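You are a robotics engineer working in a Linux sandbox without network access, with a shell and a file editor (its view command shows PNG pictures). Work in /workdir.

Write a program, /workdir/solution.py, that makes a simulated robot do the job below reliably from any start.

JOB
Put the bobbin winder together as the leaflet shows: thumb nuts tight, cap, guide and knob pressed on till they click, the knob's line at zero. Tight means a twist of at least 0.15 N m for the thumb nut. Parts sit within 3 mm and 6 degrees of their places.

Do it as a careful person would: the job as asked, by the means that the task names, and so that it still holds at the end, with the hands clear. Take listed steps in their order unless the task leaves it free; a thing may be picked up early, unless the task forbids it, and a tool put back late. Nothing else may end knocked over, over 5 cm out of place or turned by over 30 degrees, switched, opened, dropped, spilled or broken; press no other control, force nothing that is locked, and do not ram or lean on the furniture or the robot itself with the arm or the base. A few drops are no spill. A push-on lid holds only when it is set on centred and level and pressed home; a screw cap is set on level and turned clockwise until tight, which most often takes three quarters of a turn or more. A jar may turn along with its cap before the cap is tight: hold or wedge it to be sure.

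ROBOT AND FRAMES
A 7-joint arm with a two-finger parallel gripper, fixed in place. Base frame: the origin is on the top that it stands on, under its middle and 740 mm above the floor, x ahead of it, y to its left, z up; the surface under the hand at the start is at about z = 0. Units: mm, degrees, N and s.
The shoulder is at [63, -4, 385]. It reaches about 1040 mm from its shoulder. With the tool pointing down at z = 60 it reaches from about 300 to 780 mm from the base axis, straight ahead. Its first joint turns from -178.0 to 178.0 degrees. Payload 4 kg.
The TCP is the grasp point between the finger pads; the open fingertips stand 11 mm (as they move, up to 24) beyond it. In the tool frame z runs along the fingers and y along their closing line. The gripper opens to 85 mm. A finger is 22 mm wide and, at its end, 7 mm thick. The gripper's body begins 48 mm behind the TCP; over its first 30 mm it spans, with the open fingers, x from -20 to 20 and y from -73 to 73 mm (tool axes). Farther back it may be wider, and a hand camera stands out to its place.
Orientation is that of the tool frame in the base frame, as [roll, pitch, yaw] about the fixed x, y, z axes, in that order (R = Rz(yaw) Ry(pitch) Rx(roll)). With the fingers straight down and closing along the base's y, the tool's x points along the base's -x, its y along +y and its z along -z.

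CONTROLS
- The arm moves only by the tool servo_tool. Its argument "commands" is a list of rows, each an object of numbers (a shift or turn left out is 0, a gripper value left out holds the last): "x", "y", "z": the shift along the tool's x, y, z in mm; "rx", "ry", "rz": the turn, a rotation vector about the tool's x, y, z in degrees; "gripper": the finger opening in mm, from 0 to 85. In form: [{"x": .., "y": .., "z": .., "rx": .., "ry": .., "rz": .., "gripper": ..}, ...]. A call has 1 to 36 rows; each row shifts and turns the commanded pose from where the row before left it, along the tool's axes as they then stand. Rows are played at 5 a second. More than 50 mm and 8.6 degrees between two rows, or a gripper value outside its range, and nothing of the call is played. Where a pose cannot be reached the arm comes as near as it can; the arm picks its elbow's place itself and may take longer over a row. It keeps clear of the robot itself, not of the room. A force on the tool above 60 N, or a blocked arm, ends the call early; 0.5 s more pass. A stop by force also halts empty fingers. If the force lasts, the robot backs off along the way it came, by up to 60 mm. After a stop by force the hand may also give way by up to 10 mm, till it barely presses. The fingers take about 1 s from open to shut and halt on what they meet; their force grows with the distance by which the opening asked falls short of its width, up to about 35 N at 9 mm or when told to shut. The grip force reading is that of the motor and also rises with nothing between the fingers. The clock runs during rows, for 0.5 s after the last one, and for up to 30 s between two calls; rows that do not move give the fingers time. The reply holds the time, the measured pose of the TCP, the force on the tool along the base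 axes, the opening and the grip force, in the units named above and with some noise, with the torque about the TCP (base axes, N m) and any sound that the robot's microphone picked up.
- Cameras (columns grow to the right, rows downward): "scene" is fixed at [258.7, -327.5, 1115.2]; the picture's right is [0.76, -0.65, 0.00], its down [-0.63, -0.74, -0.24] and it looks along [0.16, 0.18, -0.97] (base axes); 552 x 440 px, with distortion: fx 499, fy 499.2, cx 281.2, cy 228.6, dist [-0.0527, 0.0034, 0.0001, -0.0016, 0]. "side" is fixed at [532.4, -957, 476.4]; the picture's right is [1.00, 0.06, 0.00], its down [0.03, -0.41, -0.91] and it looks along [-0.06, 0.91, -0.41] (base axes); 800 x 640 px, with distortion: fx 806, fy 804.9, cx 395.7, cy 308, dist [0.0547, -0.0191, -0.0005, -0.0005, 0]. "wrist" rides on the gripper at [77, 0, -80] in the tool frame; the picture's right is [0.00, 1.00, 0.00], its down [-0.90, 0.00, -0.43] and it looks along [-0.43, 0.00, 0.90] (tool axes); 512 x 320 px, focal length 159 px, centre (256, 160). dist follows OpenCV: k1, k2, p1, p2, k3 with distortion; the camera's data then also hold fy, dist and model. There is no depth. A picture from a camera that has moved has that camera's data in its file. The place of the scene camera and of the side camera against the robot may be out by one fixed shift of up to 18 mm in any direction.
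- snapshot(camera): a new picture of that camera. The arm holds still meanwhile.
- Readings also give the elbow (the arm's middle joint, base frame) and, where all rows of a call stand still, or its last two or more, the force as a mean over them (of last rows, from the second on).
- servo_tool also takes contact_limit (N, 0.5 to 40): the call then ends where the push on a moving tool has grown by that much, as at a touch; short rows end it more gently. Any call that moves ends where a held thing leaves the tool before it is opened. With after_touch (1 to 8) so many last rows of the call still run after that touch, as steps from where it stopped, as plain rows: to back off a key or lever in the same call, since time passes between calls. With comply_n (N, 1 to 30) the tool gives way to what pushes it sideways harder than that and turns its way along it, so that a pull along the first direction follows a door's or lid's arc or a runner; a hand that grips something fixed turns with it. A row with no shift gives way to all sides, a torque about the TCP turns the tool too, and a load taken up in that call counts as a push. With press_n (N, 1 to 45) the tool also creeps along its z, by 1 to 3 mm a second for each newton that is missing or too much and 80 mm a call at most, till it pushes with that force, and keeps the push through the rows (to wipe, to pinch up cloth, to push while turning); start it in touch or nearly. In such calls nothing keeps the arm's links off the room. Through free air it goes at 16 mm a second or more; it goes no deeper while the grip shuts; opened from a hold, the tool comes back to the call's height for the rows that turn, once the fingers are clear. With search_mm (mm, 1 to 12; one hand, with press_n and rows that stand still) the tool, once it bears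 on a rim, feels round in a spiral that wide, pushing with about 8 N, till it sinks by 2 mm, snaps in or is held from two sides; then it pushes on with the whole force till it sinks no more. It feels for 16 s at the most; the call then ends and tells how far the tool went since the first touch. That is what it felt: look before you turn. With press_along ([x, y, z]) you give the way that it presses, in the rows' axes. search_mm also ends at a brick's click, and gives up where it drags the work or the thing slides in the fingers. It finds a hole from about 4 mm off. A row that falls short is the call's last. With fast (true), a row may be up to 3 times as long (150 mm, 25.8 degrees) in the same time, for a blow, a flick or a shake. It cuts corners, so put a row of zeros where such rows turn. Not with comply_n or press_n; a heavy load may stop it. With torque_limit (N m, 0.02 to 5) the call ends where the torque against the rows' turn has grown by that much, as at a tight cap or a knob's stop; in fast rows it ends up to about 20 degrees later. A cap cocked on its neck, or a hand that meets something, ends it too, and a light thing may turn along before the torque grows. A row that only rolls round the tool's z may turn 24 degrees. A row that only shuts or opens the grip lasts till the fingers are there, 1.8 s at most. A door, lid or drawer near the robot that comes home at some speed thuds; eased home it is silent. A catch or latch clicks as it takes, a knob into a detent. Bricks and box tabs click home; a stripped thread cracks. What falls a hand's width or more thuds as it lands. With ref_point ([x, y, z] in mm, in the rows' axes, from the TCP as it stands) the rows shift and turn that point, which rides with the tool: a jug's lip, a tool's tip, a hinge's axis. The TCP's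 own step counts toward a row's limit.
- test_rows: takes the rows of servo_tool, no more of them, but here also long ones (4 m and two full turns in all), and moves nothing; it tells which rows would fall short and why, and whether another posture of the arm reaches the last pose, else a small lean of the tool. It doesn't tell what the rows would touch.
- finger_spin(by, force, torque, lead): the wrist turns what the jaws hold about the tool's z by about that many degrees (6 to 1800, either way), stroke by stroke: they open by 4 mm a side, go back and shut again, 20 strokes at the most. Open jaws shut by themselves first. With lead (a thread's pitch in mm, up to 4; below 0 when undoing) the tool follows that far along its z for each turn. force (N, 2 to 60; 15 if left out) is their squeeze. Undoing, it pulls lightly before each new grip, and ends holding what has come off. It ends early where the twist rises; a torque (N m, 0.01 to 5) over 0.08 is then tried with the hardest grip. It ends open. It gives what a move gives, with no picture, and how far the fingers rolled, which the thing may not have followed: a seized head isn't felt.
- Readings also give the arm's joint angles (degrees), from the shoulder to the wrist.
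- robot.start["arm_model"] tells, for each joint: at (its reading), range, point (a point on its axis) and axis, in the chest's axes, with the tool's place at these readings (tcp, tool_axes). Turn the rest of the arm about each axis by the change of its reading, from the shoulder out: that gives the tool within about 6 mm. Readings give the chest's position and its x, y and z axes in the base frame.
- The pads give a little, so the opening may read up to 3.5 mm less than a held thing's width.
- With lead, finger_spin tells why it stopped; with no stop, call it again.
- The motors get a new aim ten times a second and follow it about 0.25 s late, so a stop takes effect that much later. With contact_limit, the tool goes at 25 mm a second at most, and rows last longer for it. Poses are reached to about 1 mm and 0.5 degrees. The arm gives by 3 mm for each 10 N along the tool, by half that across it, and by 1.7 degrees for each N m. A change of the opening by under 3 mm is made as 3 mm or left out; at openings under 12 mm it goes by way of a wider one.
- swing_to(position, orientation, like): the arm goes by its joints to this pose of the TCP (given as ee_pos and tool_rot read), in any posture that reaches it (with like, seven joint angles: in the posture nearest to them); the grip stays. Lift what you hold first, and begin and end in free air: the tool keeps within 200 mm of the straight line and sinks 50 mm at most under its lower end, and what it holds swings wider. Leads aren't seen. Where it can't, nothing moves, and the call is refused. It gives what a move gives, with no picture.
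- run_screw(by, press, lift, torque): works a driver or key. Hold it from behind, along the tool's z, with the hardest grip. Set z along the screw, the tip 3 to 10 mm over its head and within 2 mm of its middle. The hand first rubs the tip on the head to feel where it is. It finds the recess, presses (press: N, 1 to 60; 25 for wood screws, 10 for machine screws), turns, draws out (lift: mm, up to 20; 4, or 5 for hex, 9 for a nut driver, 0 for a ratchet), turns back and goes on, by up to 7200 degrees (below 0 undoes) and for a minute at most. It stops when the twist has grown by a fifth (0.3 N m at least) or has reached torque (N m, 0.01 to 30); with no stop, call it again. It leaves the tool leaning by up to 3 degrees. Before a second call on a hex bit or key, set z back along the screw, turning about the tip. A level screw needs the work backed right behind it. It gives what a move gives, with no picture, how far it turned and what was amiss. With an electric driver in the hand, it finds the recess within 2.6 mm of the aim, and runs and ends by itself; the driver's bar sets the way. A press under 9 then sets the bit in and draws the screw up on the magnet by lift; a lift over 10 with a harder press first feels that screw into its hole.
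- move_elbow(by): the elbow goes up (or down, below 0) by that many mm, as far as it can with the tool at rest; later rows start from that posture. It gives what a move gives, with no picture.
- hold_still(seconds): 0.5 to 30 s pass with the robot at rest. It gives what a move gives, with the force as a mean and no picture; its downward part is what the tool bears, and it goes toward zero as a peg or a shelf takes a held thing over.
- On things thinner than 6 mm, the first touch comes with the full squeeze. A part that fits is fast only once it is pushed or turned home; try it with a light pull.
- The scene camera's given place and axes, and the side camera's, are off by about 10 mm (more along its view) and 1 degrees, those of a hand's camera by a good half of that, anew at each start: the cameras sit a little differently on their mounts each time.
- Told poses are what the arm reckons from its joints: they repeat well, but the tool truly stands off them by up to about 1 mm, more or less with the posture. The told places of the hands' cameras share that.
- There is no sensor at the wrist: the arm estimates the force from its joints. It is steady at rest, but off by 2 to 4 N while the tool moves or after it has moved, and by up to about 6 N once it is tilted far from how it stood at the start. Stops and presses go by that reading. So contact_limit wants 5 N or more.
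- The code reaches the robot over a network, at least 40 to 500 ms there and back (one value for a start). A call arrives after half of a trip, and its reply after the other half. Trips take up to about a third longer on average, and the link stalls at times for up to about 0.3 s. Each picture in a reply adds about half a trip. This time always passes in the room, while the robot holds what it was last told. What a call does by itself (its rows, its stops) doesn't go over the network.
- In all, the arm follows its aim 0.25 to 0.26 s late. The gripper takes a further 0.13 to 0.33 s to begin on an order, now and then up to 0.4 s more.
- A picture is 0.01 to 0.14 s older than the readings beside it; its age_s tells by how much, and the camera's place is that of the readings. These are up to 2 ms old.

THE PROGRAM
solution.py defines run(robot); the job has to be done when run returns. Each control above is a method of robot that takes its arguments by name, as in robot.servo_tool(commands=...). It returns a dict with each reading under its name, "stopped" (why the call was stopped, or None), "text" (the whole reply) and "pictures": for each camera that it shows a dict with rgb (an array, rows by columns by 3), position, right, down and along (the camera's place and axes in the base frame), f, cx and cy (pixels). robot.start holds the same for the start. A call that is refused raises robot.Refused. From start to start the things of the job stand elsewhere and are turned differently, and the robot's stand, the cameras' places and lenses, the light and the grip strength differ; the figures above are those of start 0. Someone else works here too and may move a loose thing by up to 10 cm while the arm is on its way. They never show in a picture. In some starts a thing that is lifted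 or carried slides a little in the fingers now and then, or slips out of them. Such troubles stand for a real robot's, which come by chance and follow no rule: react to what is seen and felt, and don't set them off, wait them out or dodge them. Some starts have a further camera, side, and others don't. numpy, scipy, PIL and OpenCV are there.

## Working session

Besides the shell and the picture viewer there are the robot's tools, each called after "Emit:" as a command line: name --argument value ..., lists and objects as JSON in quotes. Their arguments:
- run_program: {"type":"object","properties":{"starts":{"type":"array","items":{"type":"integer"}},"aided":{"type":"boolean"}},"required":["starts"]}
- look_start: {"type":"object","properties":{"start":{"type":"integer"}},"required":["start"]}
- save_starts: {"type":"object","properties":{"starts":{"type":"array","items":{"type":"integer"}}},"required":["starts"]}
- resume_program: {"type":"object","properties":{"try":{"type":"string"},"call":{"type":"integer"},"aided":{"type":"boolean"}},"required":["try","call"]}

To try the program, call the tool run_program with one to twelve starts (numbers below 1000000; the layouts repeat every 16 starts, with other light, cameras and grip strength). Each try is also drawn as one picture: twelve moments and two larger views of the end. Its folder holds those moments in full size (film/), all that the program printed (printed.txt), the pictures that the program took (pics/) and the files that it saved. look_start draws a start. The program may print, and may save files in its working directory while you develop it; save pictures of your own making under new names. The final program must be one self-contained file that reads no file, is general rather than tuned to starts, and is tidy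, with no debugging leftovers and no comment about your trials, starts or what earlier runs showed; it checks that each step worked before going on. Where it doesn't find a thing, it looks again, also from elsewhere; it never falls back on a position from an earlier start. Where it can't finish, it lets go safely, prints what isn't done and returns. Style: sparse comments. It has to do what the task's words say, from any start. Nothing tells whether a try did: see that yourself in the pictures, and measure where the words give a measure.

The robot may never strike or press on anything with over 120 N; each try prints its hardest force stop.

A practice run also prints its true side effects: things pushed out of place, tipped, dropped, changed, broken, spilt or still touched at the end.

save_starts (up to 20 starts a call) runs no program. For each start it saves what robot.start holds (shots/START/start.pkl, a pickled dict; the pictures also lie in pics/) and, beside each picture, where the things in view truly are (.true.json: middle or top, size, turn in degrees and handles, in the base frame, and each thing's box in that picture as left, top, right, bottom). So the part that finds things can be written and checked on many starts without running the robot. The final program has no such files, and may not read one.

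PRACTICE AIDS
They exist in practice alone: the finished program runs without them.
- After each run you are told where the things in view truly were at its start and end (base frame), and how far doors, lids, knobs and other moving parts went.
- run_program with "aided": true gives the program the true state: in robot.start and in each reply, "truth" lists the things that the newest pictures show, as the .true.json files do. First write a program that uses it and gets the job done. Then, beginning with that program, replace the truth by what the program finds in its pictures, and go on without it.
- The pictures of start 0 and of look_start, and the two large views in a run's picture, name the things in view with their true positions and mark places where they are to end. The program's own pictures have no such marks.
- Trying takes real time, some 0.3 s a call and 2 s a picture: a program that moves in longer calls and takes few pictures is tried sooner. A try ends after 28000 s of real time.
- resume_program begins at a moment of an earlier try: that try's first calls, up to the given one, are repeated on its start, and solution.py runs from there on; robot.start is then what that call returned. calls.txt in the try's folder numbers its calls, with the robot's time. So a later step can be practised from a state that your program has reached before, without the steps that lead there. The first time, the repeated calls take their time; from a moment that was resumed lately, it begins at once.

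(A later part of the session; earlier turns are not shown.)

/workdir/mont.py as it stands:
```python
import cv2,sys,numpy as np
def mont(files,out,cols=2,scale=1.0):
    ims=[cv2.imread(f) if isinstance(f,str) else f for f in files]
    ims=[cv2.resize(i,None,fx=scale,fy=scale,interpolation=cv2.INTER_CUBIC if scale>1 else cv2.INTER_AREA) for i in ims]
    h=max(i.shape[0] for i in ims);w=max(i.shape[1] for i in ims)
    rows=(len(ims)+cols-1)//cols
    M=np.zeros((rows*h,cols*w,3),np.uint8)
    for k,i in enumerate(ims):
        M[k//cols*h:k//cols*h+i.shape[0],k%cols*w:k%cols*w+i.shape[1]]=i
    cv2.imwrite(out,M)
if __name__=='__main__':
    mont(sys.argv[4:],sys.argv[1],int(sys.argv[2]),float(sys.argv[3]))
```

```bash
cd /workdir && cat src/j_job.py dev.py; ls runs/011_start3 runs/011_start3/film; ls runs/011_start3/pics | wc -l
```

```text
# ---------------------------------------------------------------- the work

class Job:
    """Takes the parts one by one and fits them."""

    def __init__(self, robot):
        self.hand, self.bench = Hand(robot), Bench()
        self.scout = Scout(self.hand, self.bench)
        self.part = self.hold = self.width = None

    @property
    def load(self):
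        return self.part.kind.shape, self.hold

    @property
    def held_pose(self):
        return self.hand.tool @ self.hold

    def take(self, part, pick):
        hand, bench, kind = self.hand, self.bench, part.kind
        planned = part.pose
        hand.grip(pick.opening)
        hand.travel(pick.there[0][0], pick.joints, self.scout.space())
        views = [hand.look()]
        bench.review(part, views)
        bench.scan(views)
        if part not in bench.choose() or norm(part.centre - apply(planned, kind.centre)) > 8:
            raise Trouble('the part is not as it seemed')
        tool = part.pose @ inv(planned) @ pick.tool
        if hand.glide(backed(tool, BACK_OFF - 10), backed(tool, 25)) or hand.glide(backed(tool, 4), step=4, contact_limit=8):
            raise Trouble('the fingers met something')
        views.append(hand.look())
        score, pose = judge(views, kind, part.pose, bench.things(part), (2, 2, 1, 0, 0, 4))
        print('   near', round(score, 2), (pose[:3, 3] - part.pose[:3, 3]).round(2), pose[2, 3].round(2))  #DBG
        part.options[kind] = score, pose
        tool = pose @ inv(planned) @ pick.tool
        hand.glide(tool, step=1.5, contact_limit=8)
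        hand.settle(tool)
        hold = inv(hand.tool) @ pose @ inv(planned) @ pick.pose
        hand.grip(0)
        hand.wait()
        if not 0.6 * pick.width - 3 < hand.gap < pick.width + 3:
            raise Trouble('the part is not between the fingers')
        self.part, self.hold, self.width = part, hold, pick.width
        hand.glide(hand.tool @ inv(pick.tool) @ pick.back[0][1], step=4, contact_limit=15)
        hand.glide(backed(hand.tool, BACK_OFF))
        self.measure(hand.look())

    def measure(self, view):
        """Finds how the part sits between the fingers."""
        kind, axes = self.part.kind, view.tool[:3, :3]
        pivot = apply(inv(self.hold), [0, 0, fingertip(self.width) - 5])
        pose, quality = refine([view], kind.shape, view.tool @ self.hold, (1.5, 0.7, 0.7, 1, 3, 2 if kind.period else 0.1), axes=axes, pivot=pivot)
        hold = inv(view.tool) @ pose
        print('   measure', round(quality, 2), (apply(hold, pivot) - apply(self.hold, pivot)).round(2), turn_of(hold @ inv(self.hold)).round(1))  #DBG
        self.hold = hold
        return quality

    def sight_housing(self, view):
        bench = self.bench
        others = bench.fixtures()[len(bench.fixtures()) - len(bench.mounted):] + [(self.part.kind.shape, self.held_pose)]
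        pose, quality = refine([view], HOUSING, bench.housing, (1.5, 1.5, 1, 0.1, 0.1, 0.5), others, step=2)
        print('   housing', round(quality, 2), (pose[:3, 3] - bench.housing[:3, 3]).round(2), turn_of(pose @ inv(bench.housing)).round(2))  #DBG
        return pose

    def fit(self, step):
        hand, bench, kind = self.hand, self.bench, step.kind
        place = Planner(self.scout, self.part).fitting(step, self.hold, self.width)
        if place is None:
            raise Trouble('the part cannot be fitted as it is held')
        hand.travel(place.there[0][0], place.joints, self.scout.space(self.part), self.load)
        seat = shifted(inv(bench.housing) @ place.pose, 0)
        lowest = seat[2, 3]

        def at(height):
            return housing @ shifted(seat, (height - lowest) * UP) @ inv(self.hold)

        def height():
            return (inv(housing) @ self.held_pose)[2, 3]

        for rise in (5, 3):
            view = hand.look()
            self.measure(view)
            housing = self.sight_housing(view)
            print('   off', (inv(housing) @ self.held_pose)[:3, 3].round(2) - [*seat[:2, 3], step.entry])  #DBG
            hand.glide(at(step.entry + rise), step=6, contact_limit=8)
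        hand.settle(at(step.entry + 3))
        stopped = hand.glide(at(max(step.entry - 6, lowest)), step=1, contact_limit=6)
        print('   entered', stopped, round(height(), 1))  #DBG
        if stopped and height() > step.entry - 4:
            hand.call('servo_tool', commands=[{}] * 3, press_n=8, search_mm=4, press_along=(-UP @ hand.tool[:3, :3]).tolist())
            print('   searched', hand.reply['text'][:300], round(height(), 1))  #DBG
        if height() > lowest + 6:
            stopped = hand.glide(shifted(hand.tool, (lowest + 5 - height()) * UP), step=4, contact_limit=8)
        stopped = hand.glide(shifted(hand.tool, (lowest - 3 - height()) * UP), step=1, contact_limit=6)
        hand.wait()
        print('   seated', stopped, round(height(), 1), 'want', round(lowest, 1), hand.force, ((inv(housing) @ self.held_pose)[:2, 3] - seat[:2, 3]).round(2))  #DBG
        if step.fit == 'click':
            hand.call('servo_tool', commands=[{}] * 15, press_n=30, press_along=(-UP @ hand.tool[:3, :3]).tolist())
            print('   pressed', hand.reply['text'][:400], round(height(), 1))  #DBG
            hand.look()
        if step.fit == 'screw':
            for _ in range(4):
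                hand.call('finger_spin', by=720, force=15, torque=0.25, lead=1.0)
                print('   spun', hand.reply['text'][:500], round(height(), 1))  #DBG
                hand.look()
                if hand.reply['stopped']:
                    break
        hand.grip(place.opening)
        bench.parts.remove(self.part)
        bench.mounted.append((kind, shifted(seat, (step.seat[2, 3] - lowest) * UP)))
        self.part = None
        hand.glide(backed(hand.tool, 12), step=4)
        hand.glide(backed(hand.tool, BACK_OFF - 12))
        view = hand.look()
        pose, quality = refine([view], kind.shape, housing @ bench.mounted[-1][1], (1, 1, 2, 1, 1, 3), pivot=kind.centre)
        print('   check', round(quality, 2), (inv(housing @ step.seat) @ pose)[:3, 3].round(2), lean_of(pose).round(1))  #DBG

    def set_down(self, step, stance):
        hand, part = self.hand, self.part
        place = Planner(self.scout, part).staging(step, self.hold, self.width, stance)
        if place is None:
            raise Trouble('there is no place to set the part down')
        hand.travel(place.there[0][0], place.joints, self.scout.space(part), self.load)
        hand.glide(shifted(place.tool, 6 * UP), step=5, contact_limit=8)
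        hand.glide(shifted(place.tool, -2 * UP), step=1, contact_limit=6)
        part.options, part.racked = {part.kind: (0.6, part.kind.resting(self.held_pose[:3, :3], apply(self.held_pose, part.kind.centre) * [1, 1, 0]))}, False
        hand.grip(place.opening)
        self.part = None
        hand.glide(backed(hand.tool, BACK_OFF))

    def do(self, step):
        for _ in range(5):
            checkpoint(self)  #DBG
            part = self.bench.choose()[0]
            pick = Planner(self.scout, part).pick(step) or Planner(self.scout, part, True).pick(step)
            print(step.kind.name, 't', self.hand.reply['time'], part.centre.round(), 'tilt', np.degrees(np.arcsin(pick.tool[2, 0])).round(), 'stage' * (pick.stance is not None))  #DBG
            try:
                self.take(part, pick)
            except Trouble as trouble:
                print('   TROUBLE', trouble)  #DBG
                self.hand.grip(pick.opening)
                self.hand.glide(pick.there[0][0])
                continue
            if pick.stance is not None:
                self.set_down(step, pick.stance)
            else:
                self.fit(step)
                return

    def assemble(self):
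        if self.bench.housing is None:
            self.scout.survey()
        while self.bench.steps:
            self.do(self.bench.steps[0])
            self.bench.steps.pop(0)


def run(robot):
    Job(robot).assemble()
import glob,pickle
import numpy as np, cv2
np.set_printoptions(precision=2,suppress=True,linewidth=200)
def source(): return '\n\n'.join(open(f).read() for f in sorted(glob.glob('/workdir/src/*.py')))
exec(compile(source(),'lib','exec'))
from mont import mont
def draw(view,items,scale=3,crop=None,others=()):
    im=cv2.resize(view.rgb[...,::-1].astype(np.uint8),None,fx=scale,fy=scale,interpolation=cv2.INTER_CUBIC)
    for shape,pose in items:
        o=Outline(view,shape,pose,others,1.5)
        if not len(o.points): continue
        t,w=o.find(pose,1); m=abs(o.misses(pose,t))
        for u,ww,mm in zip((o.pixels(pose)+.5)*scale-.5,w,m):
            cv2.circle(im,(int(u[0]*16),int(u[1]*16)),12,(0,255,0) if ww>0 and mm<.6 else (0,0,255),-1,cv2.LINE_AA,4)
    if crop is not None:
        u=view.project(np.array(crop[0],float)); h=crop[1]
        im=cv2.getRectSubPix(im,(2*h*scale,2*h*scale),tuple(float(a) for a in (np.round(u)*scale)))
    return im
def fit_dims(make,p0,data,sig=None,reaches=(3,2,1.5,1,1,1),verbose=True):
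    """make(params, k)-> (shape,pose) for data item k=(view,others)"""
    names=list(p0); x=np.array([p0[n] for n in names],float); x0=x.copy()
    for reach in reaches:
        A=[];B=[];Wt=[]
        for k,(v,oth) in enumerate(data):
            sh,pose=make(dict(zip(names,x)),k); o=Outline(v,sh,pose,oth,1.5)
            if len(o.points)<4: continue
            t,w=o.find(pose,reach); r=o.misses(pose,t); eye=apply(inv(pose),v.eye)
            def segs(s): return [(p.low,p.high) for p in s.pieces],s.marks
            # express each point by its nearest model segment
            def allsegs(s):
                a=[];b=[]
                for p in s.pieces:
                    a+=[p.high,p.low,p.low]; b+=[np.roll(p.high,-1,0),p.high,np.roll(p.low,-1,0)]
                for m in s.marks: a.append(m); b.append(np.roll(m,-1,0))
                return np.vstack(a),np.vstack(b)
            a,b=allsegs(sh); d=b-a; s=np.clip(((o.points[:,None]-a)*d).sum(-1)/np.maximum((d*d).sum(-1),1e-9),0,1)
            i=norm(a+s[...,None]*d-o.points[:,None],axis=-1).argmin(1); s=s[np.arange(len(i)),i][:,None]
            J=[]
            for j in range(len(x)):
                y=x.copy(); y[j]+=.05; s2,p2=make(dict(zip(names,y)),k); a,b=allsegs(s2)
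                J.append((((v.project(apply(p2,a[i]*(1-s)+b[i]*s))-t)*o.normals).sum(1)-r)/.05)
            A.append(np.array(J).T);B.append(r);Wt.append(w)
        A=np.vstack(A);B=np.concatenate(B);Wt=np.concatenate(Wt); dx=np.zeros(len(x))
        for _ in range(5):
            w=Wt/(1+((B+A@dx)/(.3*reach))**2); H=A.T@(w[:,None]*A)+np.eye(len(x))*.05
            dx=-np.linalg.solve(H,A.T@(w*B)+.05*(x-x0))
        x+=dx
    sd=np.sqrt(np.diag(inv(H)))*.3
    if verbose: print(' '.join(f'{n}={a:.2f}({s:.2f})' for n,a,s in zip(names,x,sd)),'| q %.2f med %.2f'%(np.mean((Wt>0)&(abs(B)<.6)),np.median(abs(B[Wt>0]))))
    return dict(zip(names,x))
runs/011_start3:
calls.txt
film
film.png
log.txt
pics
printed.txt
solution.py
state_00177.7.pkl
state_00232.9.pkl
state_00286.1.pkl
state_00341.4.pkl
state_00368.3.pkl
state_00421.5.pkl
state_00447.2.pkl
state_00469.4.pkl
state_00493.1.pkl
state_00514.0.pkl
state_00537.6.pkl
state_00596.0.pkl
state_00894.7.pkl
state_00969.4.pkl
state_01029.9.pkl
state_01100.2.pkl
state_01155.5.pkl
state_01197.9.pkl
state_01284.8.pkl
state_01351.5.pkl
state_01359.6.pkl
state_01445.9.pkl
state_01523.3.pkl
state_01591.5.pkl
state_01665.1.pkl
state_01674.8.pkl
trace.txt
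views.pkl

runs/011_start3/film:
00_0s.png
01_38s.png
02_97s.png
03_148s.png
04_237s.png
05_327s.png
06_509s.png
07_763s.png
08_985s.png
09_1164s.png
10_1442s.png
11_1675s.png
298
```

```bash
cd /workdir && cat runs/011_start3/log.txt | cut -c1-420 | head -150; cat runs/011_start3/printed.txt | tail -30
```

```text
base t 177.7 [ 274. -125.    4.] tilt -20.0 
   review {'base': 0.87, 'bar': 0.21} [ 273.7 -125.9    4.4]
   near 0.78 [-0.2   0.06  0.17] -0.23
   measure 0.77 [-0.04 -0.69 -0.1 ] [ 0.5  1.2 -0. ]
   measure 0.8 [ 0.1   0.12 -0.22] [-0.1 -0.2  0. ]
   housing 0.85 [0.16 0.07 0.03] [ 0.02 -0.01  0.03]
   off [ 0.09 -0.03 25.19]
   measure 0.81 [-0.11  0.19  0.12] [-0.   0.3  0. ]
   housing 0.84 [ 0.09 -0.09 -0.  ] [ 0.03 -0.04  0.04]
   off [0.4  0.24 5.03]
   entered None 97.0
   seated stopped in row 9: the force on the tool changed by as much as was asked; the commanded pose now lies on the row's line, as far along as the tool got 54.0 want 54.0 [ 2.7 -1.5  1.8] [ 0.26 -0.38]
   check 0.81 [-0.34 -0.4  -1.12] 0.2
washer t 232.9 [409. 132.  25.] tilt -10.0 
   review {'washer': 0.79} [409.5 132.2  25.4]
   near 0.75 [ 0.25  0.15 -0.18] 23.74
   measure 0.85 [-0.25  0.62  0.25] [-0.4  1.3  0. ]
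   measure 0.83 [-0.61 -0.67  0.24] [ 0.1  2.9 -0. ]
   housing 0.83 [0.1  0.03 0.17] [0.08 0.03 0.02]
   off [-0.91  0.15 24.8 ]
   measure 0.86 [0.02 0.17 0.21] [-0.1  0.1  0. ]
   housing 0.83 [ 0.15 -0.15  0.04] [ 0.05 -0.01  0.03]
   off [-0.11 -0.01  4.78]
   entered None 98.4
   seated stopped in row 9: the force on the tool changed by as much as was asked; the commanded pose now lies on the row's line, as far along as the tool got 65.1 want 66.6 [ 2.4 -2.   2.2] [0.2  0.35]
   check 0.7 [0.42 0.43 0.49] 0.3
disc t 286.1 [369. 176.  25.] tilt -10.0 
   review {'disc': 0.84} [369.2 176.5  25.4]
   near 0.71 [-0.95 -0.26 -1.16] 22.73
   measure 0.82 [-0.63 -0.15 -0.05] [-0.5  1.2  0. ]
   measure 0.73 [-0.23 -0.71  0.08] [ 0.6 -0.1 -0. ]
   housing 0.84 [0.22 0.07 0.19] [ 0.08  0.02 -0.01]
   off [-0.56  1.05 25.14]
   measure 0.72 [ 0.44 -0.22  0.11] [ 0.3 -0.6 -0. ]
   housing 0.83 [-0.   -0.   -0.02] [ 0.11 -0.02 -0.  ]
   off [-0.13 -0.5   4.99]
   entered None 98.4
   seated None 66.4 want 69.4 [ 1.6 -1.1  2.6] [ 0.09 -0.48]
   check 0.74 [ 0.85 -0.17 -1.34] 0.2
disc t 341.4 [288. 264.  25.] tilt -20.0 
   review {'disc': 0.82} [288.1 264.5  25.3]
   near 0.79 [-0.58  0.36 -0.28] 23.55
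   TROUBLE the part is not between the fingers
disc t 368.3 [287. 265.  25.] tilt -20.0 
   review {'disc': 0.89} [286.2 264.2  24.9]
   near 0.86 [-0.43  0.36 -0.55] 22.89
   measure 0.73 [-0.4  -0.43  0.01] [-0.7  2.5  0. ]
   measure 0.7 [-0.24  0.03  0.08] [-0.1  0.4  0. ]
   housing 0.85 [-0.03  0.03 -0.13] [0.01 0.   0.06]
   off [ 0.05 -0.15 25.68]
   measure 0.72 [-0.1   0.22  0.28] [-0.2 -1.4  0. ]
   housing 0.84 [ 0.11 -0.27  0.1 ] [ 0.01 -0.05  0.07]
   off [-0.32 -0.27  4.26]
   entered stopped in row 8: the force on the tool changed by as much as was asked; the commanded pose now lies on the row's line, as far along as the tool got 102.0
   searched time: 412.6
ee_pos: [432.7, -112.7, 92.5]
tool_rot: [-179.1, 21.8, -16.4]
contact_force: [2.1, -0.5, 2.9]
mean force: [2.66, -0.77, 5.25]
moment: [-0.08, 0.33, 0.09]
finger_gap: 29.7
gripper_force: 33.7
joint angles: [-17.0, 52.1, 0.8, 94.7, -1.3, 55.0, 1.9]
elbow: [376.1, -101.9, 643.0]
joints allo 68.3
   seated None 70.1 want 72.9 [ 3.1 -1.5  1.2] [-0.62 -0.61]
   check 0.67 [ 0.44  0.09 -1.31] 0.1
washer t 421.5 [328. 220.  25.] tilt -10.0 
   review {'washer': 0.75} [328.2 220.4  25.4]
   near 0.72 [-0.18  0.25  0.15] 24.1
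   TROUBLE the part is not between the fingers
washer t 447.2 [328. 221.  26.] tilt -10.0 
   review {'washer': 0.32} [325.3 224.6  25.6]
   near 0.26 [ 0.19 -0.09 -0.36] 23.71
   TROUBLE the part is not between the fingers
washer t 469.4 [326. 225.  25.] tilt -10.0 
   review {'washer': 0.44} [323.6 227.1  25.2]
   near 0.33 [ 0.23  0.21 -0.02] 23.69
   TROUBLE the part is not between the fingers
washer t 493.1 [324. 227.  25.] tilt -10.0 
   review {'washer': 0.39} [321.2 228.9  25.2]
   near 0.29 [ 0.01  0.01 -0.11] 23.58
   TROUBLE the part is not between the fingers
washer t 514.0 [321. 229.  25.] tilt -10.0 
   review {'washer': 0.48} [319.3 231.5  25.1]
   near 0.35 [ 0.12 -0.02  0.23] 23.78
   TROUBLE the part is not between the fingers
spring t 537.6 [458. 283.   8.] tilt 10.0 
   review {'spring': 0.86, 'collar': 0.35, 'bobbin': 0.12, 'knob': 0.31} [458.4 282.8   8.1]
   near 0.79 [-0.12 -0.19  0.34] 0.53
   measure 0.72 [-0.1  -1.53 -0.11] [0.4 1.7 0. ]
   measure 0.72 [-0.4   0.43 -0.23] [-0.  -1.8 -0. ]
   housing 0.86 [ 0.15 -0.11  0.19] [ 0.   -0.03 -0.02]
   off [-0.43  0.76 24.79]
   measure 0.72 [ 0.49  0.2  -0.04] [-0.1 -0.  -0. ]
   housing 0.85 [-0.16 -0.24  0.12] [ 0.01 -0.02 -0.04]
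   off [-0.12 -0.22  5.63]
   entered None 97.9
   seated None 73.1 want 76.0 [ 2.2 -1.3  3.8] [0.41 0.  ]
   check 0.64 [ 0.29  0.57 -0.46] 0.2
nut t 596.0 [ 672. -193.    9.] tilt 0.0 
   review {'nut': 0.75, 'holder': 0.26} [ 671.2 -192.4    8.6]
   near 0.79 [-0.09 -0.18 -0.09] -0.05
   measure 0.87 [-0.6  -0.22  0.39] [-0.2 -0.2  0. ]
   measure 0.89 [-0.12 -0.39  0.01] [ 0.  -0.8  0. ]
   housing 0.83 [ 0.12 -0.3  -0.01] [-0.03 -0.05 -0.  ]
   off [-0.04 -0.17 24.81]
   measure 0.87 [ 0.3   0.01 -0.01] [ 0.  -0.1 -0. ]
   housing 0.81 [ 0.1  -0.21 -0.1 ] [ 0.02 -0.08 -0.01]
   off [0.09 0.36 5.66]
   entered stopped in row 9: the force on the tool changed by as much as was asked; the commanded pose now lies on the row's line, as far along as the tool got 98.0
   seated stopped in row 4: the force on the tool changed by as much as was asked; the commanded pose now lies on the row's line, as far along as the tool got 98.0 want 92.0 [ 3.1 -1.8  0.6] [-0.11 -0.29]
   spun time: 701.4
ee_pos: [429.5, -111.7, 123.9]
tool_rot: [-179.8, 1.3, -77.3]
contact_force: [2.1, 0.1, 3.4]
mean force: [2.12, 0.05, 3.43]
moment: [-0.06, 0.39, -0.07]
finger_gap: 37.3
gripper_force: 0.1
joint angles: [0.7, 39.4, 26.3, 118.3, -35.9, 30.9, -25.1]
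elbow: [330.1, -3.0, 708.1]
chest position: [-0.0, 0.0, 384.8]
chest axes: [[1.0, 0.0, 0.0], [0.0, 1.0, 0.0], [0.0, 0.0, 1.0]]
fingers rolled: 720.0
strokes: 5 96.2
   spun time: 763.2
ee_pos: [429.7, -111.7, 121.4]
tool_rot: [179.5, 1.5, -77.3]
contact_force: [2.1, -0.8, 1.1]
mean force: [2.01, -0.91, 1.16]
moment: [0.22, 0.34, -0.02]
finger_gap: 37.3
gripper_force: 0.0
joint angles: [-3.4, 39.1, 20.4, 117.4, -28.8, 29.6, -32.0]
elbow: [327.0, -22.0, 709.9]
chest position: [-0.0, 0.0, 384.8]
chest axes: [[1.0, 0.0, 0.0], [0.0, 1.0, 0.0], [0.0, 0.0, 1.0]]
fingers rolled: 720.0
strokes: 6 93.7
   spun time: 825.0
ee_pos: [429.9, -111.4, 121.0]
tool_rot: [178.9, 1.4, -77.7]
contact_force: [1.8, 1.1, 1.5]
mean force: [1.79, 0.97, 1.6]
moment: [-0.22, 0.25, 0.09]
finger_gap: 37.3
gripper_force: 0.1
joint angles: [-4.0, 39.2, 19.1, 116.9, -25.9, 29.8, -35.4]
elbow: [327.0, -24.0, 710.0]
Traceback (most recent call last):
  File "solution.py", line 1702, in run
    try: job.assemble()
         ~~~~~~~~~~~~^^
  File "solution.py", line 1658, in assemble
    self.do(self.bench.steps[0])
    ~~~~~~~^^^^^^^^^^^^^^^^^^^^^
  File "solution.py", line 1638, in do
    part = self.bench.choose()[0]
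           ~~~~~~~~~~~~~~~~~~~^^^
IndexError: list index out of range

left 2 cpu 29
```

View /workdir/runs/011_start3/film.png

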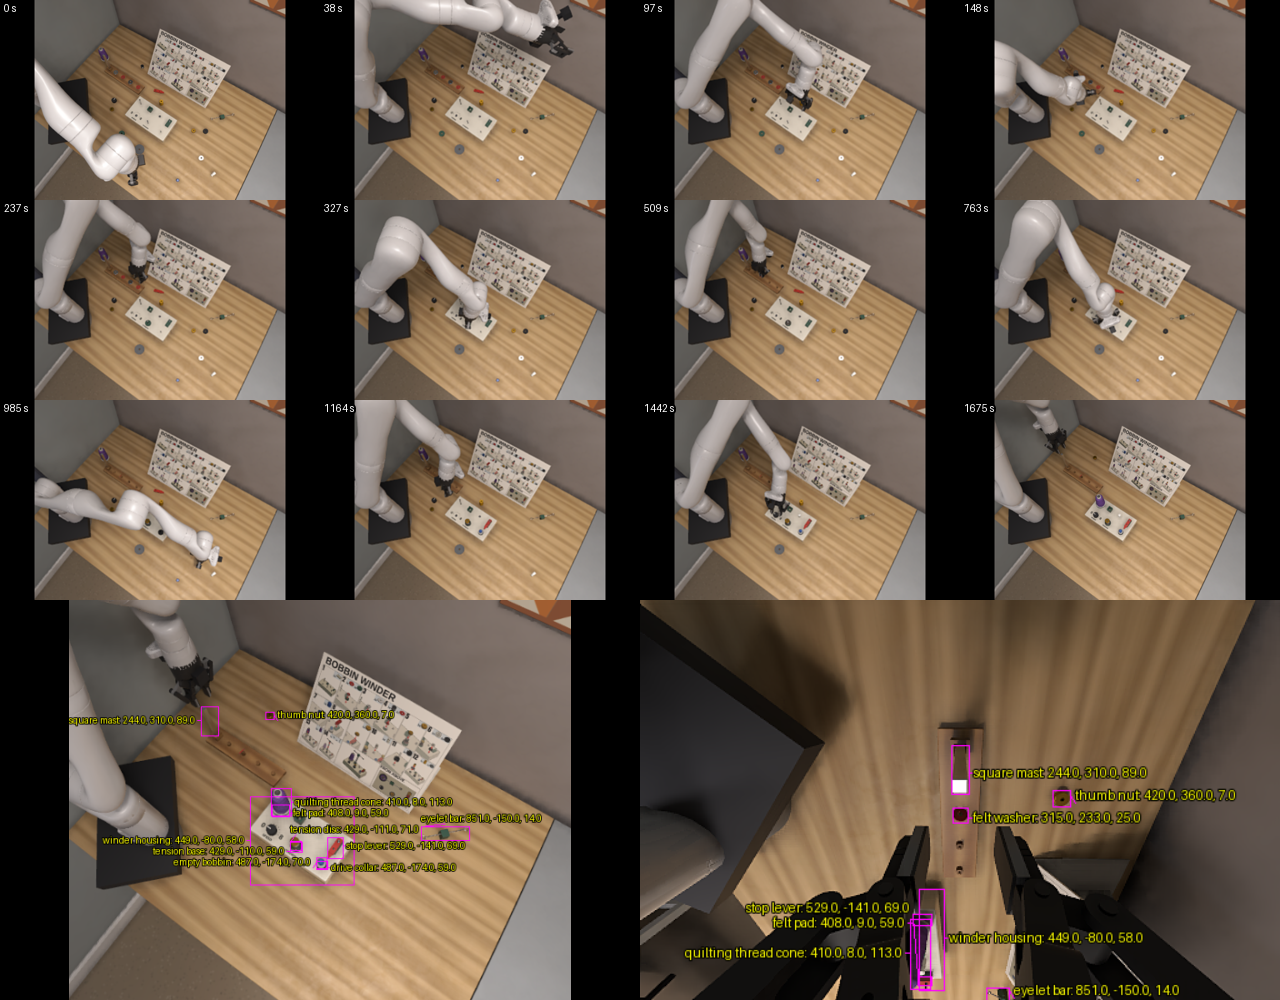

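```bash
cd /workdir && grep -n "press_n\|finger_spin" runs/011_start3/trace.txt | cut -c1-700; echo; grep -c . runs/011_start3/trace.txt; grep -o "\['[^]]*'\]$" runs/011_start3/trace.txt | sed 's/[0-9.-]\+/N/g' | sort | uniq -c | sort -rn | cut -c1-400 | head -30
```

```text
237:412.6 servo_tool 3 {'press_n': 8, 'search_mm': 4, 'press_along': [0.368124552684678, 0.014604294292916375, 0.9296617816705773]} [432.7, -112.7, 92.5] F [2.1, -0.5, 2.9] M [-0.08, 0.33, 0.09] gap 29.7 33.7 stopped in row 3: it sank and bears again, or is held from two sides; the commanded pose is now the measured one ['mean force: [2.66, -0.77, 5.25]', "joints allow a turn about the tool's z of: [230.0, -230.0]", 'the tool went since the first touch: [-0.8, 0.0, -33.2]', 'stopped in row 3: it sank and bears again, or is held from two sides; the commanded pose is now the measured one']
402:701.4 finger_spin 0 {'by': 720, 'force': 15, 'torque': 0.25, 'lead': 1.0} [429.5, -111.7, 123.9] F [2.1, 0.1, 3.4] M [-0.06, 0.39, -0.07] gap 37.3 0.1 None ['mean force: [2.12, 0.05, 3.43]', 'fingers rolled: 720.0', 'strokes: 5']
404:763.2 finger_spin 0 {'by': 720, 'force': 15, 'torque': 0.25, 'lead': 1.0} [429.7, -111.7, 121.4] F [2.1, -0.8, 1.1] M [0.22, 0.34, -0.02] gap 37.3 0.0 None ['mean force: [2.01, -0.91, 1.16]', 'fingers rolled: 720.0', 'strokes: 6']
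406:825.0 finger_spin 0 {'by': 720, 'force': 15, 'torque': 0.25, 'lead': 1.0} [429.9, -111.4, 121.0] F [1.8, 1.1, 1.5] M [-0.22, 0.25, 0.09] gap 37.3 0.1 None ['mean force: [1.79, 0.97, 1.6]', 'fingers rolled: 720.0', 'strokes: 6']
408:887.3 finger_spin 0 {'by': 720, 'force': 15, 'torque': 0.25, 'lead': 1.0} [430.2, -111.3, 120.1] F [2.4, -1.0, -0.9] M [0.13, 0.48, -0.03] gap 37.3 0.1 None ['mean force: [1.84, -0.89, -0.41]', 'fingers rolled: 720.0', 'strokes: 6']
445:960.6 servo_tool 3 {'press_n': 8, 'search_mm': 4, 'press_along': [-0.2198462043528375, 0.008513036827633574, 0.9754973985796281]} [489.2, -173.4, 80.8] F [1.8, -3.8, 5.6] M [0.29, 0.36, -0.08] gap 27.1 33.9 None ['mean force: [3.7, -0.82, 9.25]', "joints allow a turn about the tool's z of: [110.0, -350.0]", 'the tool went since the first touch: [0.1, -0.2, -0.5]']
523:1091.8 servo_tool 15 {'press_n': 30, 'press_along': [0.036643708706556276, 0.0017441561925094977, 0.9993268717148585]} [488.1, -175.4, 99.3] F [-3.1, 1.5, 28.6] M [0.02, 0.48, 0.15] gap 15.6 33.3 None ['mean force: [-2.91, 1.26, 27.13]', "joints allow a turn about the tool's z of: [250.0, -210.0]", 'heard: snap']
625:1260.1 servo_tool 3 {'press_n': 8, 'search_mm': 4, 'press_along': [-0.006981260297961552, -0.008726322838859516, 0.9999375546974743]} [544.3, -131.1, 109.9] F [2.8, 3.9, 12.0] M [-0.02, 0.31, 0.16] gap 0.0 27.0 None ['mean force: [2.45, 2.79, 11.82]', "joints allow a turn about the tool's z of: [300.0, -150.0]", 'the tool went since the first touch: [-0.1, -2.0, 0.0]']
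629:1266.3 finger_spin 0 {'by': 720, 'force': 15, 'torque': 0.25, 'lead': 1.0} [542.0, -133.0, 109.7] F [3.2, 0.0, 1.3] M [0.03, 0.35, -0.01] gap 0.0 27.5 the jaws are shut, and hold nothing ['mean force: [3.02, 0.01, 1.36]', 'fingers rolled: 0.0', 'strokes: 0', 'stopped: the jaws are shut, and hold nothing']
631:1269.8 finger_spin 0 {'by': 720, 'force': 15, 'torque': 0.25, 'lead': 1.0} [542.0, -133.0, 109.7] F [3.1, 0.1, 1.4] M [0.02, 0.34, -0.01] gap 0.0 27.8 the jaws are shut, and hold nothing ['mean force: [3.03, 0.03, 1.33]', 'fingers rolled: 0.0', 'strokes: 0', 'stopped: the jaws are shut, and hold nothing']
633:1273.3 finger_spin 0 {'by': 720, 'force': 15, 'torque': 0.25, 'lead': 1.0} [542.0, -133.0, 109.7] F [3.0, 0.1, 1.3] M [0.02, 0.35, -0.01] gap 0.0 27.0 the jaws are shut, and hold nothing ['mean force: [3.05, 0.02, 1.34]', 'fingers rolled: 0.0', 'strokes: 0', 'stopped: the jaws are shut, and hold nothing']
635:1276.9 finger_spin 0 {'by': 720, 'force': 15, 'torque': 0.25, 'lead': 1.0} [542.0, -133.0, 109.7] F [2.9, 0.1, 1.3] M [0.02, 0.33, -0.01] gap 0.0 27.8 the jaws are shut, and hold nothing ['mean force: [3.03, 0.06, 1.34]', 'fingers rolled: 0.0', 'strokes: 0', 'stopped: the jaws are shut, and hold nothing']
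676:1342.5 servo_tool 15 {'press_n': 30, 'press_along': [-0.825113498278295, -0.001972102870059944, 0.5649635614526161]} [510.0, -69.1, 78.4] F [0.8, -0.2, 28.6] M [0.28, 0.77, -0.94] gap 14.7 33.2 None ['mean force: [0.78, 0.01, 27.47]', "joints allow a turn about the tool's z of: [80.0, -350.0]", 'heard: snap']
724:1437.9 servo_tool 15 {'press_n': 30, 'press_along': [-0.5, -0.004534477691306021, 0.8660135325224817]} [376.7, -46.0, 84.1] F [2.5, -0.7, 30.9] M [0.07, 0.78, -0.26] gap 28.8 33.9 None ['mean force: [2.47, -0.77, 27.53]', "joints allow a turn about the tool's z of: [110.0, -360.0]", 'heard: snap']
764:1512.8 servo_tool 3 {'press_n': 8, 'search_mm': 4, 'press_along': [0.2079116908177593, -0.008535839760452874, 0.9781103558703812]} [410.3, 10.1, 139.8] F [14.7, -5.1, 10.6] M [0.07, 0.23, -0.03] gap 32.9 30.3 None ['mean force: [3.43, -0.37, 10.5]', "joints allow a turn about the tool's z of: [250.0, -230.0]", 'the tool went since the first touch: [-2.8, 0.0, 0.4]']

858
```

```bash
cd /workdir && head -5 runs/011_start3/calls.txt | cut -c1-300; ls runs/011_start3/pics | head -8; cat runs/011_start3/log.txt | grep -v "^[a-z_ ]*:" | cut -c1-260 | sed -n '95,260p'
```

```text
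1 1.2 s servo_tool
2 4.1 s swing_to
3 5.2 s hold_still
4 5.3 s snapshot
5 8.8 s swing_to
000_scene.json
000_scene.png
000_side.json
000_side.png
000_wrist.json
000_wrist.png
005_wrist.json
005_wrist.png
   measure 0.89 [-0.12 -0.39  0.01] [ 0.  -0.8  0. ]
   housing 0.83 [ 0.12 -0.3  -0.01] [-0.03 -0.05 -0.  ]
   off [-0.04 -0.17 24.81]
   measure 0.87 [ 0.3   0.01 -0.01] [ 0.  -0.1 -0. ]
   housing 0.81 [ 0.1  -0.21 -0.1 ] [ 0.02 -0.08 -0.01]
   off [0.09 0.36 5.66]
   entered stopped in row 9: the force on the tool changed by as much as was asked; the commanded pose now lies on the row's line, as far along as the tool got 98.0
   seated stopped in row 4: the force on the tool changed by as much as was asked; the commanded pose now lies on the row's line, as far along as the tool got 98.0 want 92.0 [ 3.1 -1.8  0.6] [-0.11 -0.29]
   check 0.79 [ 0.66 -0.43 -1.81] 0.2
collar t 894.7 [ 738. -208.    4.] tilt 10.0 
   review {'spring': 0.1, 'collar': 0.85, 'bobbin': 0.27, 'knob': 0.63} [ 738.4 -208.5    4.7]
   near 0.81 [0.26 0.12 0.59] 0.42
   measure 0.77 [-0.94 -0.03  0.95] [ 0.3 -0.8  0. ]
   measure 0.8 [-1.53 -0.56  0.27] [-0.3 -1.4 -0. ]
   housing 0.88 [-0.02  0.05  0.14] [0.05 0.06 0.  ]
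   off [ 0.67  1.85 24.26]
   measure 0.84 [-0.32 -0.06  0.07] [-0.3 -0.8 -0. ]
   housing 0.82 [0.22 0.   0.17] [-0.01 -0.03 -0.01]
   off [-0.82 -0.09  4.78]
   entered stopped in row 8: the force on the tool changed by as much as was asked; the commanded pose now lies on the row's line, as far along as the tool got 81.2
joints a 52.1
   seated None 52.1 want 54.0 [ 1.6 -3.4  7.4] [0.24 0.08]
   check 0.83 [-0.09 -1.16  0.32] 0.5
bobbin t 969.4 [ 674. -345.    6.] tilt 10.0 
   review {'collar': 0.07, 'bobbin': 0.74, 'guide': 0.19, 'knob': 0.05} [ 674.9 -345.     5.8]
   near 0.73 [-0.29 -0.23  0.13] 0.47
   measure 0.83 [-0.19 -1.45  0.76] [ 0.1 -1.5  0. ]
   measure 0.78 [-1.05  0.25 -0.54] [ 0. -1.  0.]
   housing 0.85 [-0.3   0.08  0.36] [ 0.06  0.06 -0.24]
   off [-0.25  2.24 25.02]
   measure 0.8 [ 0.32 -0.23 -0.32] [0.  1.3 0. ]
   housing 0.81 [-0.15 -0.2  -0.05] [-0.03 -0.01 -0.26]
   off [ 0.24 -1.15  5.53]
   entered None 77.5
   seated stopped in row 9: the force on the tool changed by as much as was asked; the commanded pose now lies on the row's line, as far along as the tool got 63.8 want 64.0 [ 0.7 -2.2  2.5] [0.42 0.15]
   check 0.65 [ 0.38 -0.31  0.17] 0.3
cap t 1029.9 [ 525. -428.    6.] tilt 0.0 
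   review {'cap': 0.9} [ 525.3 -428.     5.9]
   near 0.91 [-0.13  0.23  0.56] 0.15
   measure 0.85 [0.16 0.74 0.45] [-0.1 -1.  -0. ]
   measure 0.8 [ 0.64 -0.51  0.65] [0.1 1.  0. ]
   housing 0.8 [-0.29 -0.08 -0.1 ] [-0.01 -0.   -0.25]
   off [ 0.07  1.37 24.69]
   measure 0.86 [-0.09 -0.12 -0.  ] [0.  1.9 0. ]
   housing 0.79 [-0.25 -0.29  0.2 ] [-0.   -0.01 -0.22]
   off [-0.14  0.47  4.63]
   entered None 78.7
   seated stopped in row 7: the force on the tool changed by as much as was asked; the commanded pose now lies on the row's line, as far along as the tool got 75.8 want 75.0 [ 1.7 -0.6  4.8] [-0.15  0.48]
joints allow a turn about the tool's z of: [250.0, -210.0]
   check 0.77 [-0.21  0.2  -0.23] 0.3
lever t 1100.2 [523.  91.   5.] tilt 0.0 
   review {'lever': 0.85} [522.8  91.1   4.9]
   near 0.77 [ 0.22  0.08 -0.13] -0.08
   measure 0.76 [-0.07 -0.65  0.24] [ 0.2 -0.7  0.8]
   measure 0.75 [-1.29 -0.15 -0.32] [0.2 0.1 0.2]
   housing 0.85 [-0.13 -0.26  0.35] [-0.02  0.01 -0.25]
   off [-0.27  1.96 24.95]
   measure 0.73 [0.01 0.03 0.22] [ 0.1 -0.2 -0. ]
   housing 0.83 [-0.48 -0.56  0.68] [-0.02  0.   -0.25]
   off [ 0.8  -0.08  4.58]
   entered None 79.4
   seated stopped in row 9: the force on the tool changed by as much as was asked; the commanded pose now lies on the row's line, as far along as the tool got 63.9 want 63.2 [ 2.8 -3.4  1.9] [-0.06  0.33]
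   check 0.76 [-0.6   0.03  0.78] 0.0
nut t 1155.5 [235.  30.   9.] tilt -30.0 stage
   review {'nut': 0.89, 'holder': 0.27} [235.   29.2   8.5]
   near 0.88 [-0.29 -0.02 -0.11] -0.16
   measure 0.9 [-0.29  0.09  0.12] [-0.2 -0.5  0. ]
nut t 1197.9 [420. 360.   9.] tilt 0.0 
   review {'nut': 0.79} [421.3 359.8   8.6]
   near 0.8 [-0.35  0.37  0.53] 0.55
   measure 0.0 [0. 0. 0.] [ 0. -0.  0.]
   measure 0.0 [0. 0. 0.] [-0.  0. -0.]
   housing 0.83 [-0.5   0.21 -0.01] [ 0.04  0.01 -0.18]
   off [ 0.05  0.22 24.85]
   measure 0.0 [ 0.  0. -0.] [0. 0. 0.]
   housing 0.77 [-0.62 -0.16  0.09] [-0.04  0.04 -0.13]
   off [-0.21  0.11  5.04]
   entered stopped in row 10: the force on the tool changed by as much as was asked; the commanded pose now lies on the row's line, as far along as the tool got 82.9
joints allow 82.9
   seated stopped in row 4: the force on the tool changed by as much as was asked; the commanded pose now lies on the row's line, as far along as the tool got 82.7 want 73.2 [3.  0.  1.3] [ 1.29 -5.2 ]
   check 0.37 [ 0.66  0.25 -0.36] 0.0
guide t 1284.8 [ 718. -435.    7.] tilt -35.0 
   review {'bobbin': 0.32, 'guide': 0.75} [ 719.7 -435.2    7.1]
   near 0.8 [-1.24 -0.47  0.62] 7.68
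   measure 0.9 [-0.23 -0.42  0.26] [-0.2 -2.  -0. ]
   measure 0.73 [-0.3  -0.3  -0.17] [ 0.   2.2 -0. ]
   housing 0.88 [-0.78 -0.5  -0.17] [-0.03 -0.05 -0.17]
   off [ 0.88  0.54 24.87]
   measure 0.73 [-0.37  0.37 -0.18] [-0.3 -0.7 -0. ]
   housing 0.86 [-0.74 -0.15  0.06] [ 0.03 -0.05 -0.28]
   off [-0.11  0.64  4.77]
   entered None 58.9
   seated stopped in row 7: the force on the tool changed by as much as was asked; the commanded pose now lies on the row's line, as far along as the tool got 55.5 want 55.1 [ 4.7 -1.7  5.6] [-0.13 -0.31]
joints allow a turn about the tool's z of: [80.0, -350.0]
   check 0.78 [ 0.25  0.08 -0.58] 0.1
knob t 1351.5 [254.  84.   8.] tilt 30.0 
   TROUBLE no free way there
knob t 1359.6 [254.  84.   8.] tilt 30.0 
   review {'spring': 0.12, 'collar': 0.68, 'bobbin': 0.12, 'knob': 0.81} [254.1  83.3   8.1]
   near 0.76 [-0.44 -0.26  0.16] 0.3
   measure 0.85 [ 0.31  0.5  -0.39] [-0.1  0.3  0.5]
   measure 0.86 [ 0.21 -1.2  -0.45] [-0.  -0.3  0.2]
   housing 0.89 [-0.96  0.3  -0.03] [-0.   -0.02  0.23]
   off [ 1.85  1.49 25.62]
   measure 0.85 [ 0.42  0.11 -0.05] [ 0.1 -0.1 -0.1]
   housing 0.89 [-1.37  0.22 -0.1 ] [-0.   -0.04  0.24]
   off [ 0.42 -0.4   5.07]
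   entered None 58.4
   seated stopped in row 4: the force on the tool changed by as much as was asked; the commanded pose now lies on the row's line, as far along as the tool got 58.3 want 55.1 [ 3.5 -1.   3.8] [-0.06  0.34]
joints allow a turn about the tool's z of: [110.0, -360.0]
   check 0.78 [-0.4  -0.25 -0.3 ] 0.6
pad t 1445.9 [ 357. -232.    4.] tilt -10.0 
   review {'pad': 0.74} [ 357.  -232.3    3.8]
   near 0.69 [-0.36  0.01 -0.26] -0.68
   measure 0.28 [ 0.65 -0.46  0.4 ] [-0.2  2.1  0. ]
   measure 0.37 [0.52 0.26 0.08] [0.3 0.1 0. ]
   housing 0.84 [-1.25  1.02  0.1 ] [-0.01  0.    0.14]
   off [ 2.1   0.87 24.97]
   measure 0.39 [-0.08  0.34  0.25] [ 0.2  0.2 -0. ]
   housing 0.8 [-0.7   1.08  0.84] [-0.09 -0.12  0.45]
   off [ 0.31 -0.56  4.11]
   entered stopped in row 6: the force on the tool changed by as much as was asked; the commanded pose now lies on the row's line, as far along as the tool got 114.6
joints allow a  114.7
   seated stopped in row 4: the force on the tool changed by as much as was asked; the commanded pose now lies on the row's line, as far along as the tool got 114.9 want 54.0 [ 3.6 -0.5  2.4] [-1.27 -1.1 ]
   check 0.82 [-0.65 -0.48 -1.11] 0.4
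holder t 1523.3 [528.   7.  20.] tilt 10.0 
   review {'holder': 0.72} [527.2   6.9  20.2]
   near 0.68 [ 0.58  0.36 -0.54] -1.13
   measure 0.67 [ 0.19 -0.91 -0.13] [-0.2 -1.8  0. ]
   measure 0.7 [-0.16  1.22  0.54] [-0.3  0.9 -0. ]
   housing 0.92 [-0.97  0.7   0.1 ] [0.01 0.   0.14]
   off [ 1.81  2.38 24.11]
   measure 0.81 [-0.01  0.41  0.24] [ 0.3 -0.   0. ]
   housing 0.96 [-0.35 -0.07  0.42] [0.01 0.01 0.09]
   off [-1.48 -0.83  4.99]
   entered None 109.3
   seated None 60.6 want 63.0 [ 2.  -1.7  3.7] [-0.95 -0.22]
   check 0.78 [-1.35  0.6   2.27] 1.6
cone t 1591.5 [226. 405.  45.] tilt 0.0 
   review {'cone': 0.81} [225.6 404.8  44.7]
   near 0.7 [-0.17 -0.05 -0.19] -0.12
   measure 0.68 [-0.01 -0.58  0.28] [ 0.   0.1 -0. ]
   measure 0.64 [ 0.69  0.44 -0.  ] [ 0.5 -0.2  0. ]
   housing 0.87 [-1.39  1.17 -0.31] [ 0.   -0.02  0.14]
   off [ 2.19  0.64 25.26]
   measure 0.63 [ 0.05 -0.06 -0.35] [-0.1 -0.1  0. ]
   housing 0.85 [-1.18  0.99 -0.07] [-0.01 -0.03  0.21]
   off [-0.    0.22  5.2 ]
   entered None 110.3
   seated None 61.7 want 63.0 [ 2.9 -0.7  5.5] [0.92 0.94]
   check 0.69 [0.72 0.9  0.26] 0.5
mast t 1665.1 [254. 301.  88.] tilt 0.0 
   review {'mast': 0.2} [251.5 302.3  88.6]
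   TROUBLE the part is not as it seemed
Traceback (most recent call last):
  File "solution.py", line 1702, in run
  File "solution.py", line 1658, in assemble
    self.do(self.bench.steps[0])
    ~~~~~~~^^^^^^^^^^^^^^^^^^^^^
  File "solution.py", line 1638, in do
    part = self.bench.choose()[0]
           ~~~~~~~~~~~~~~~~~~~^^^
IndexError: list index out of range
```

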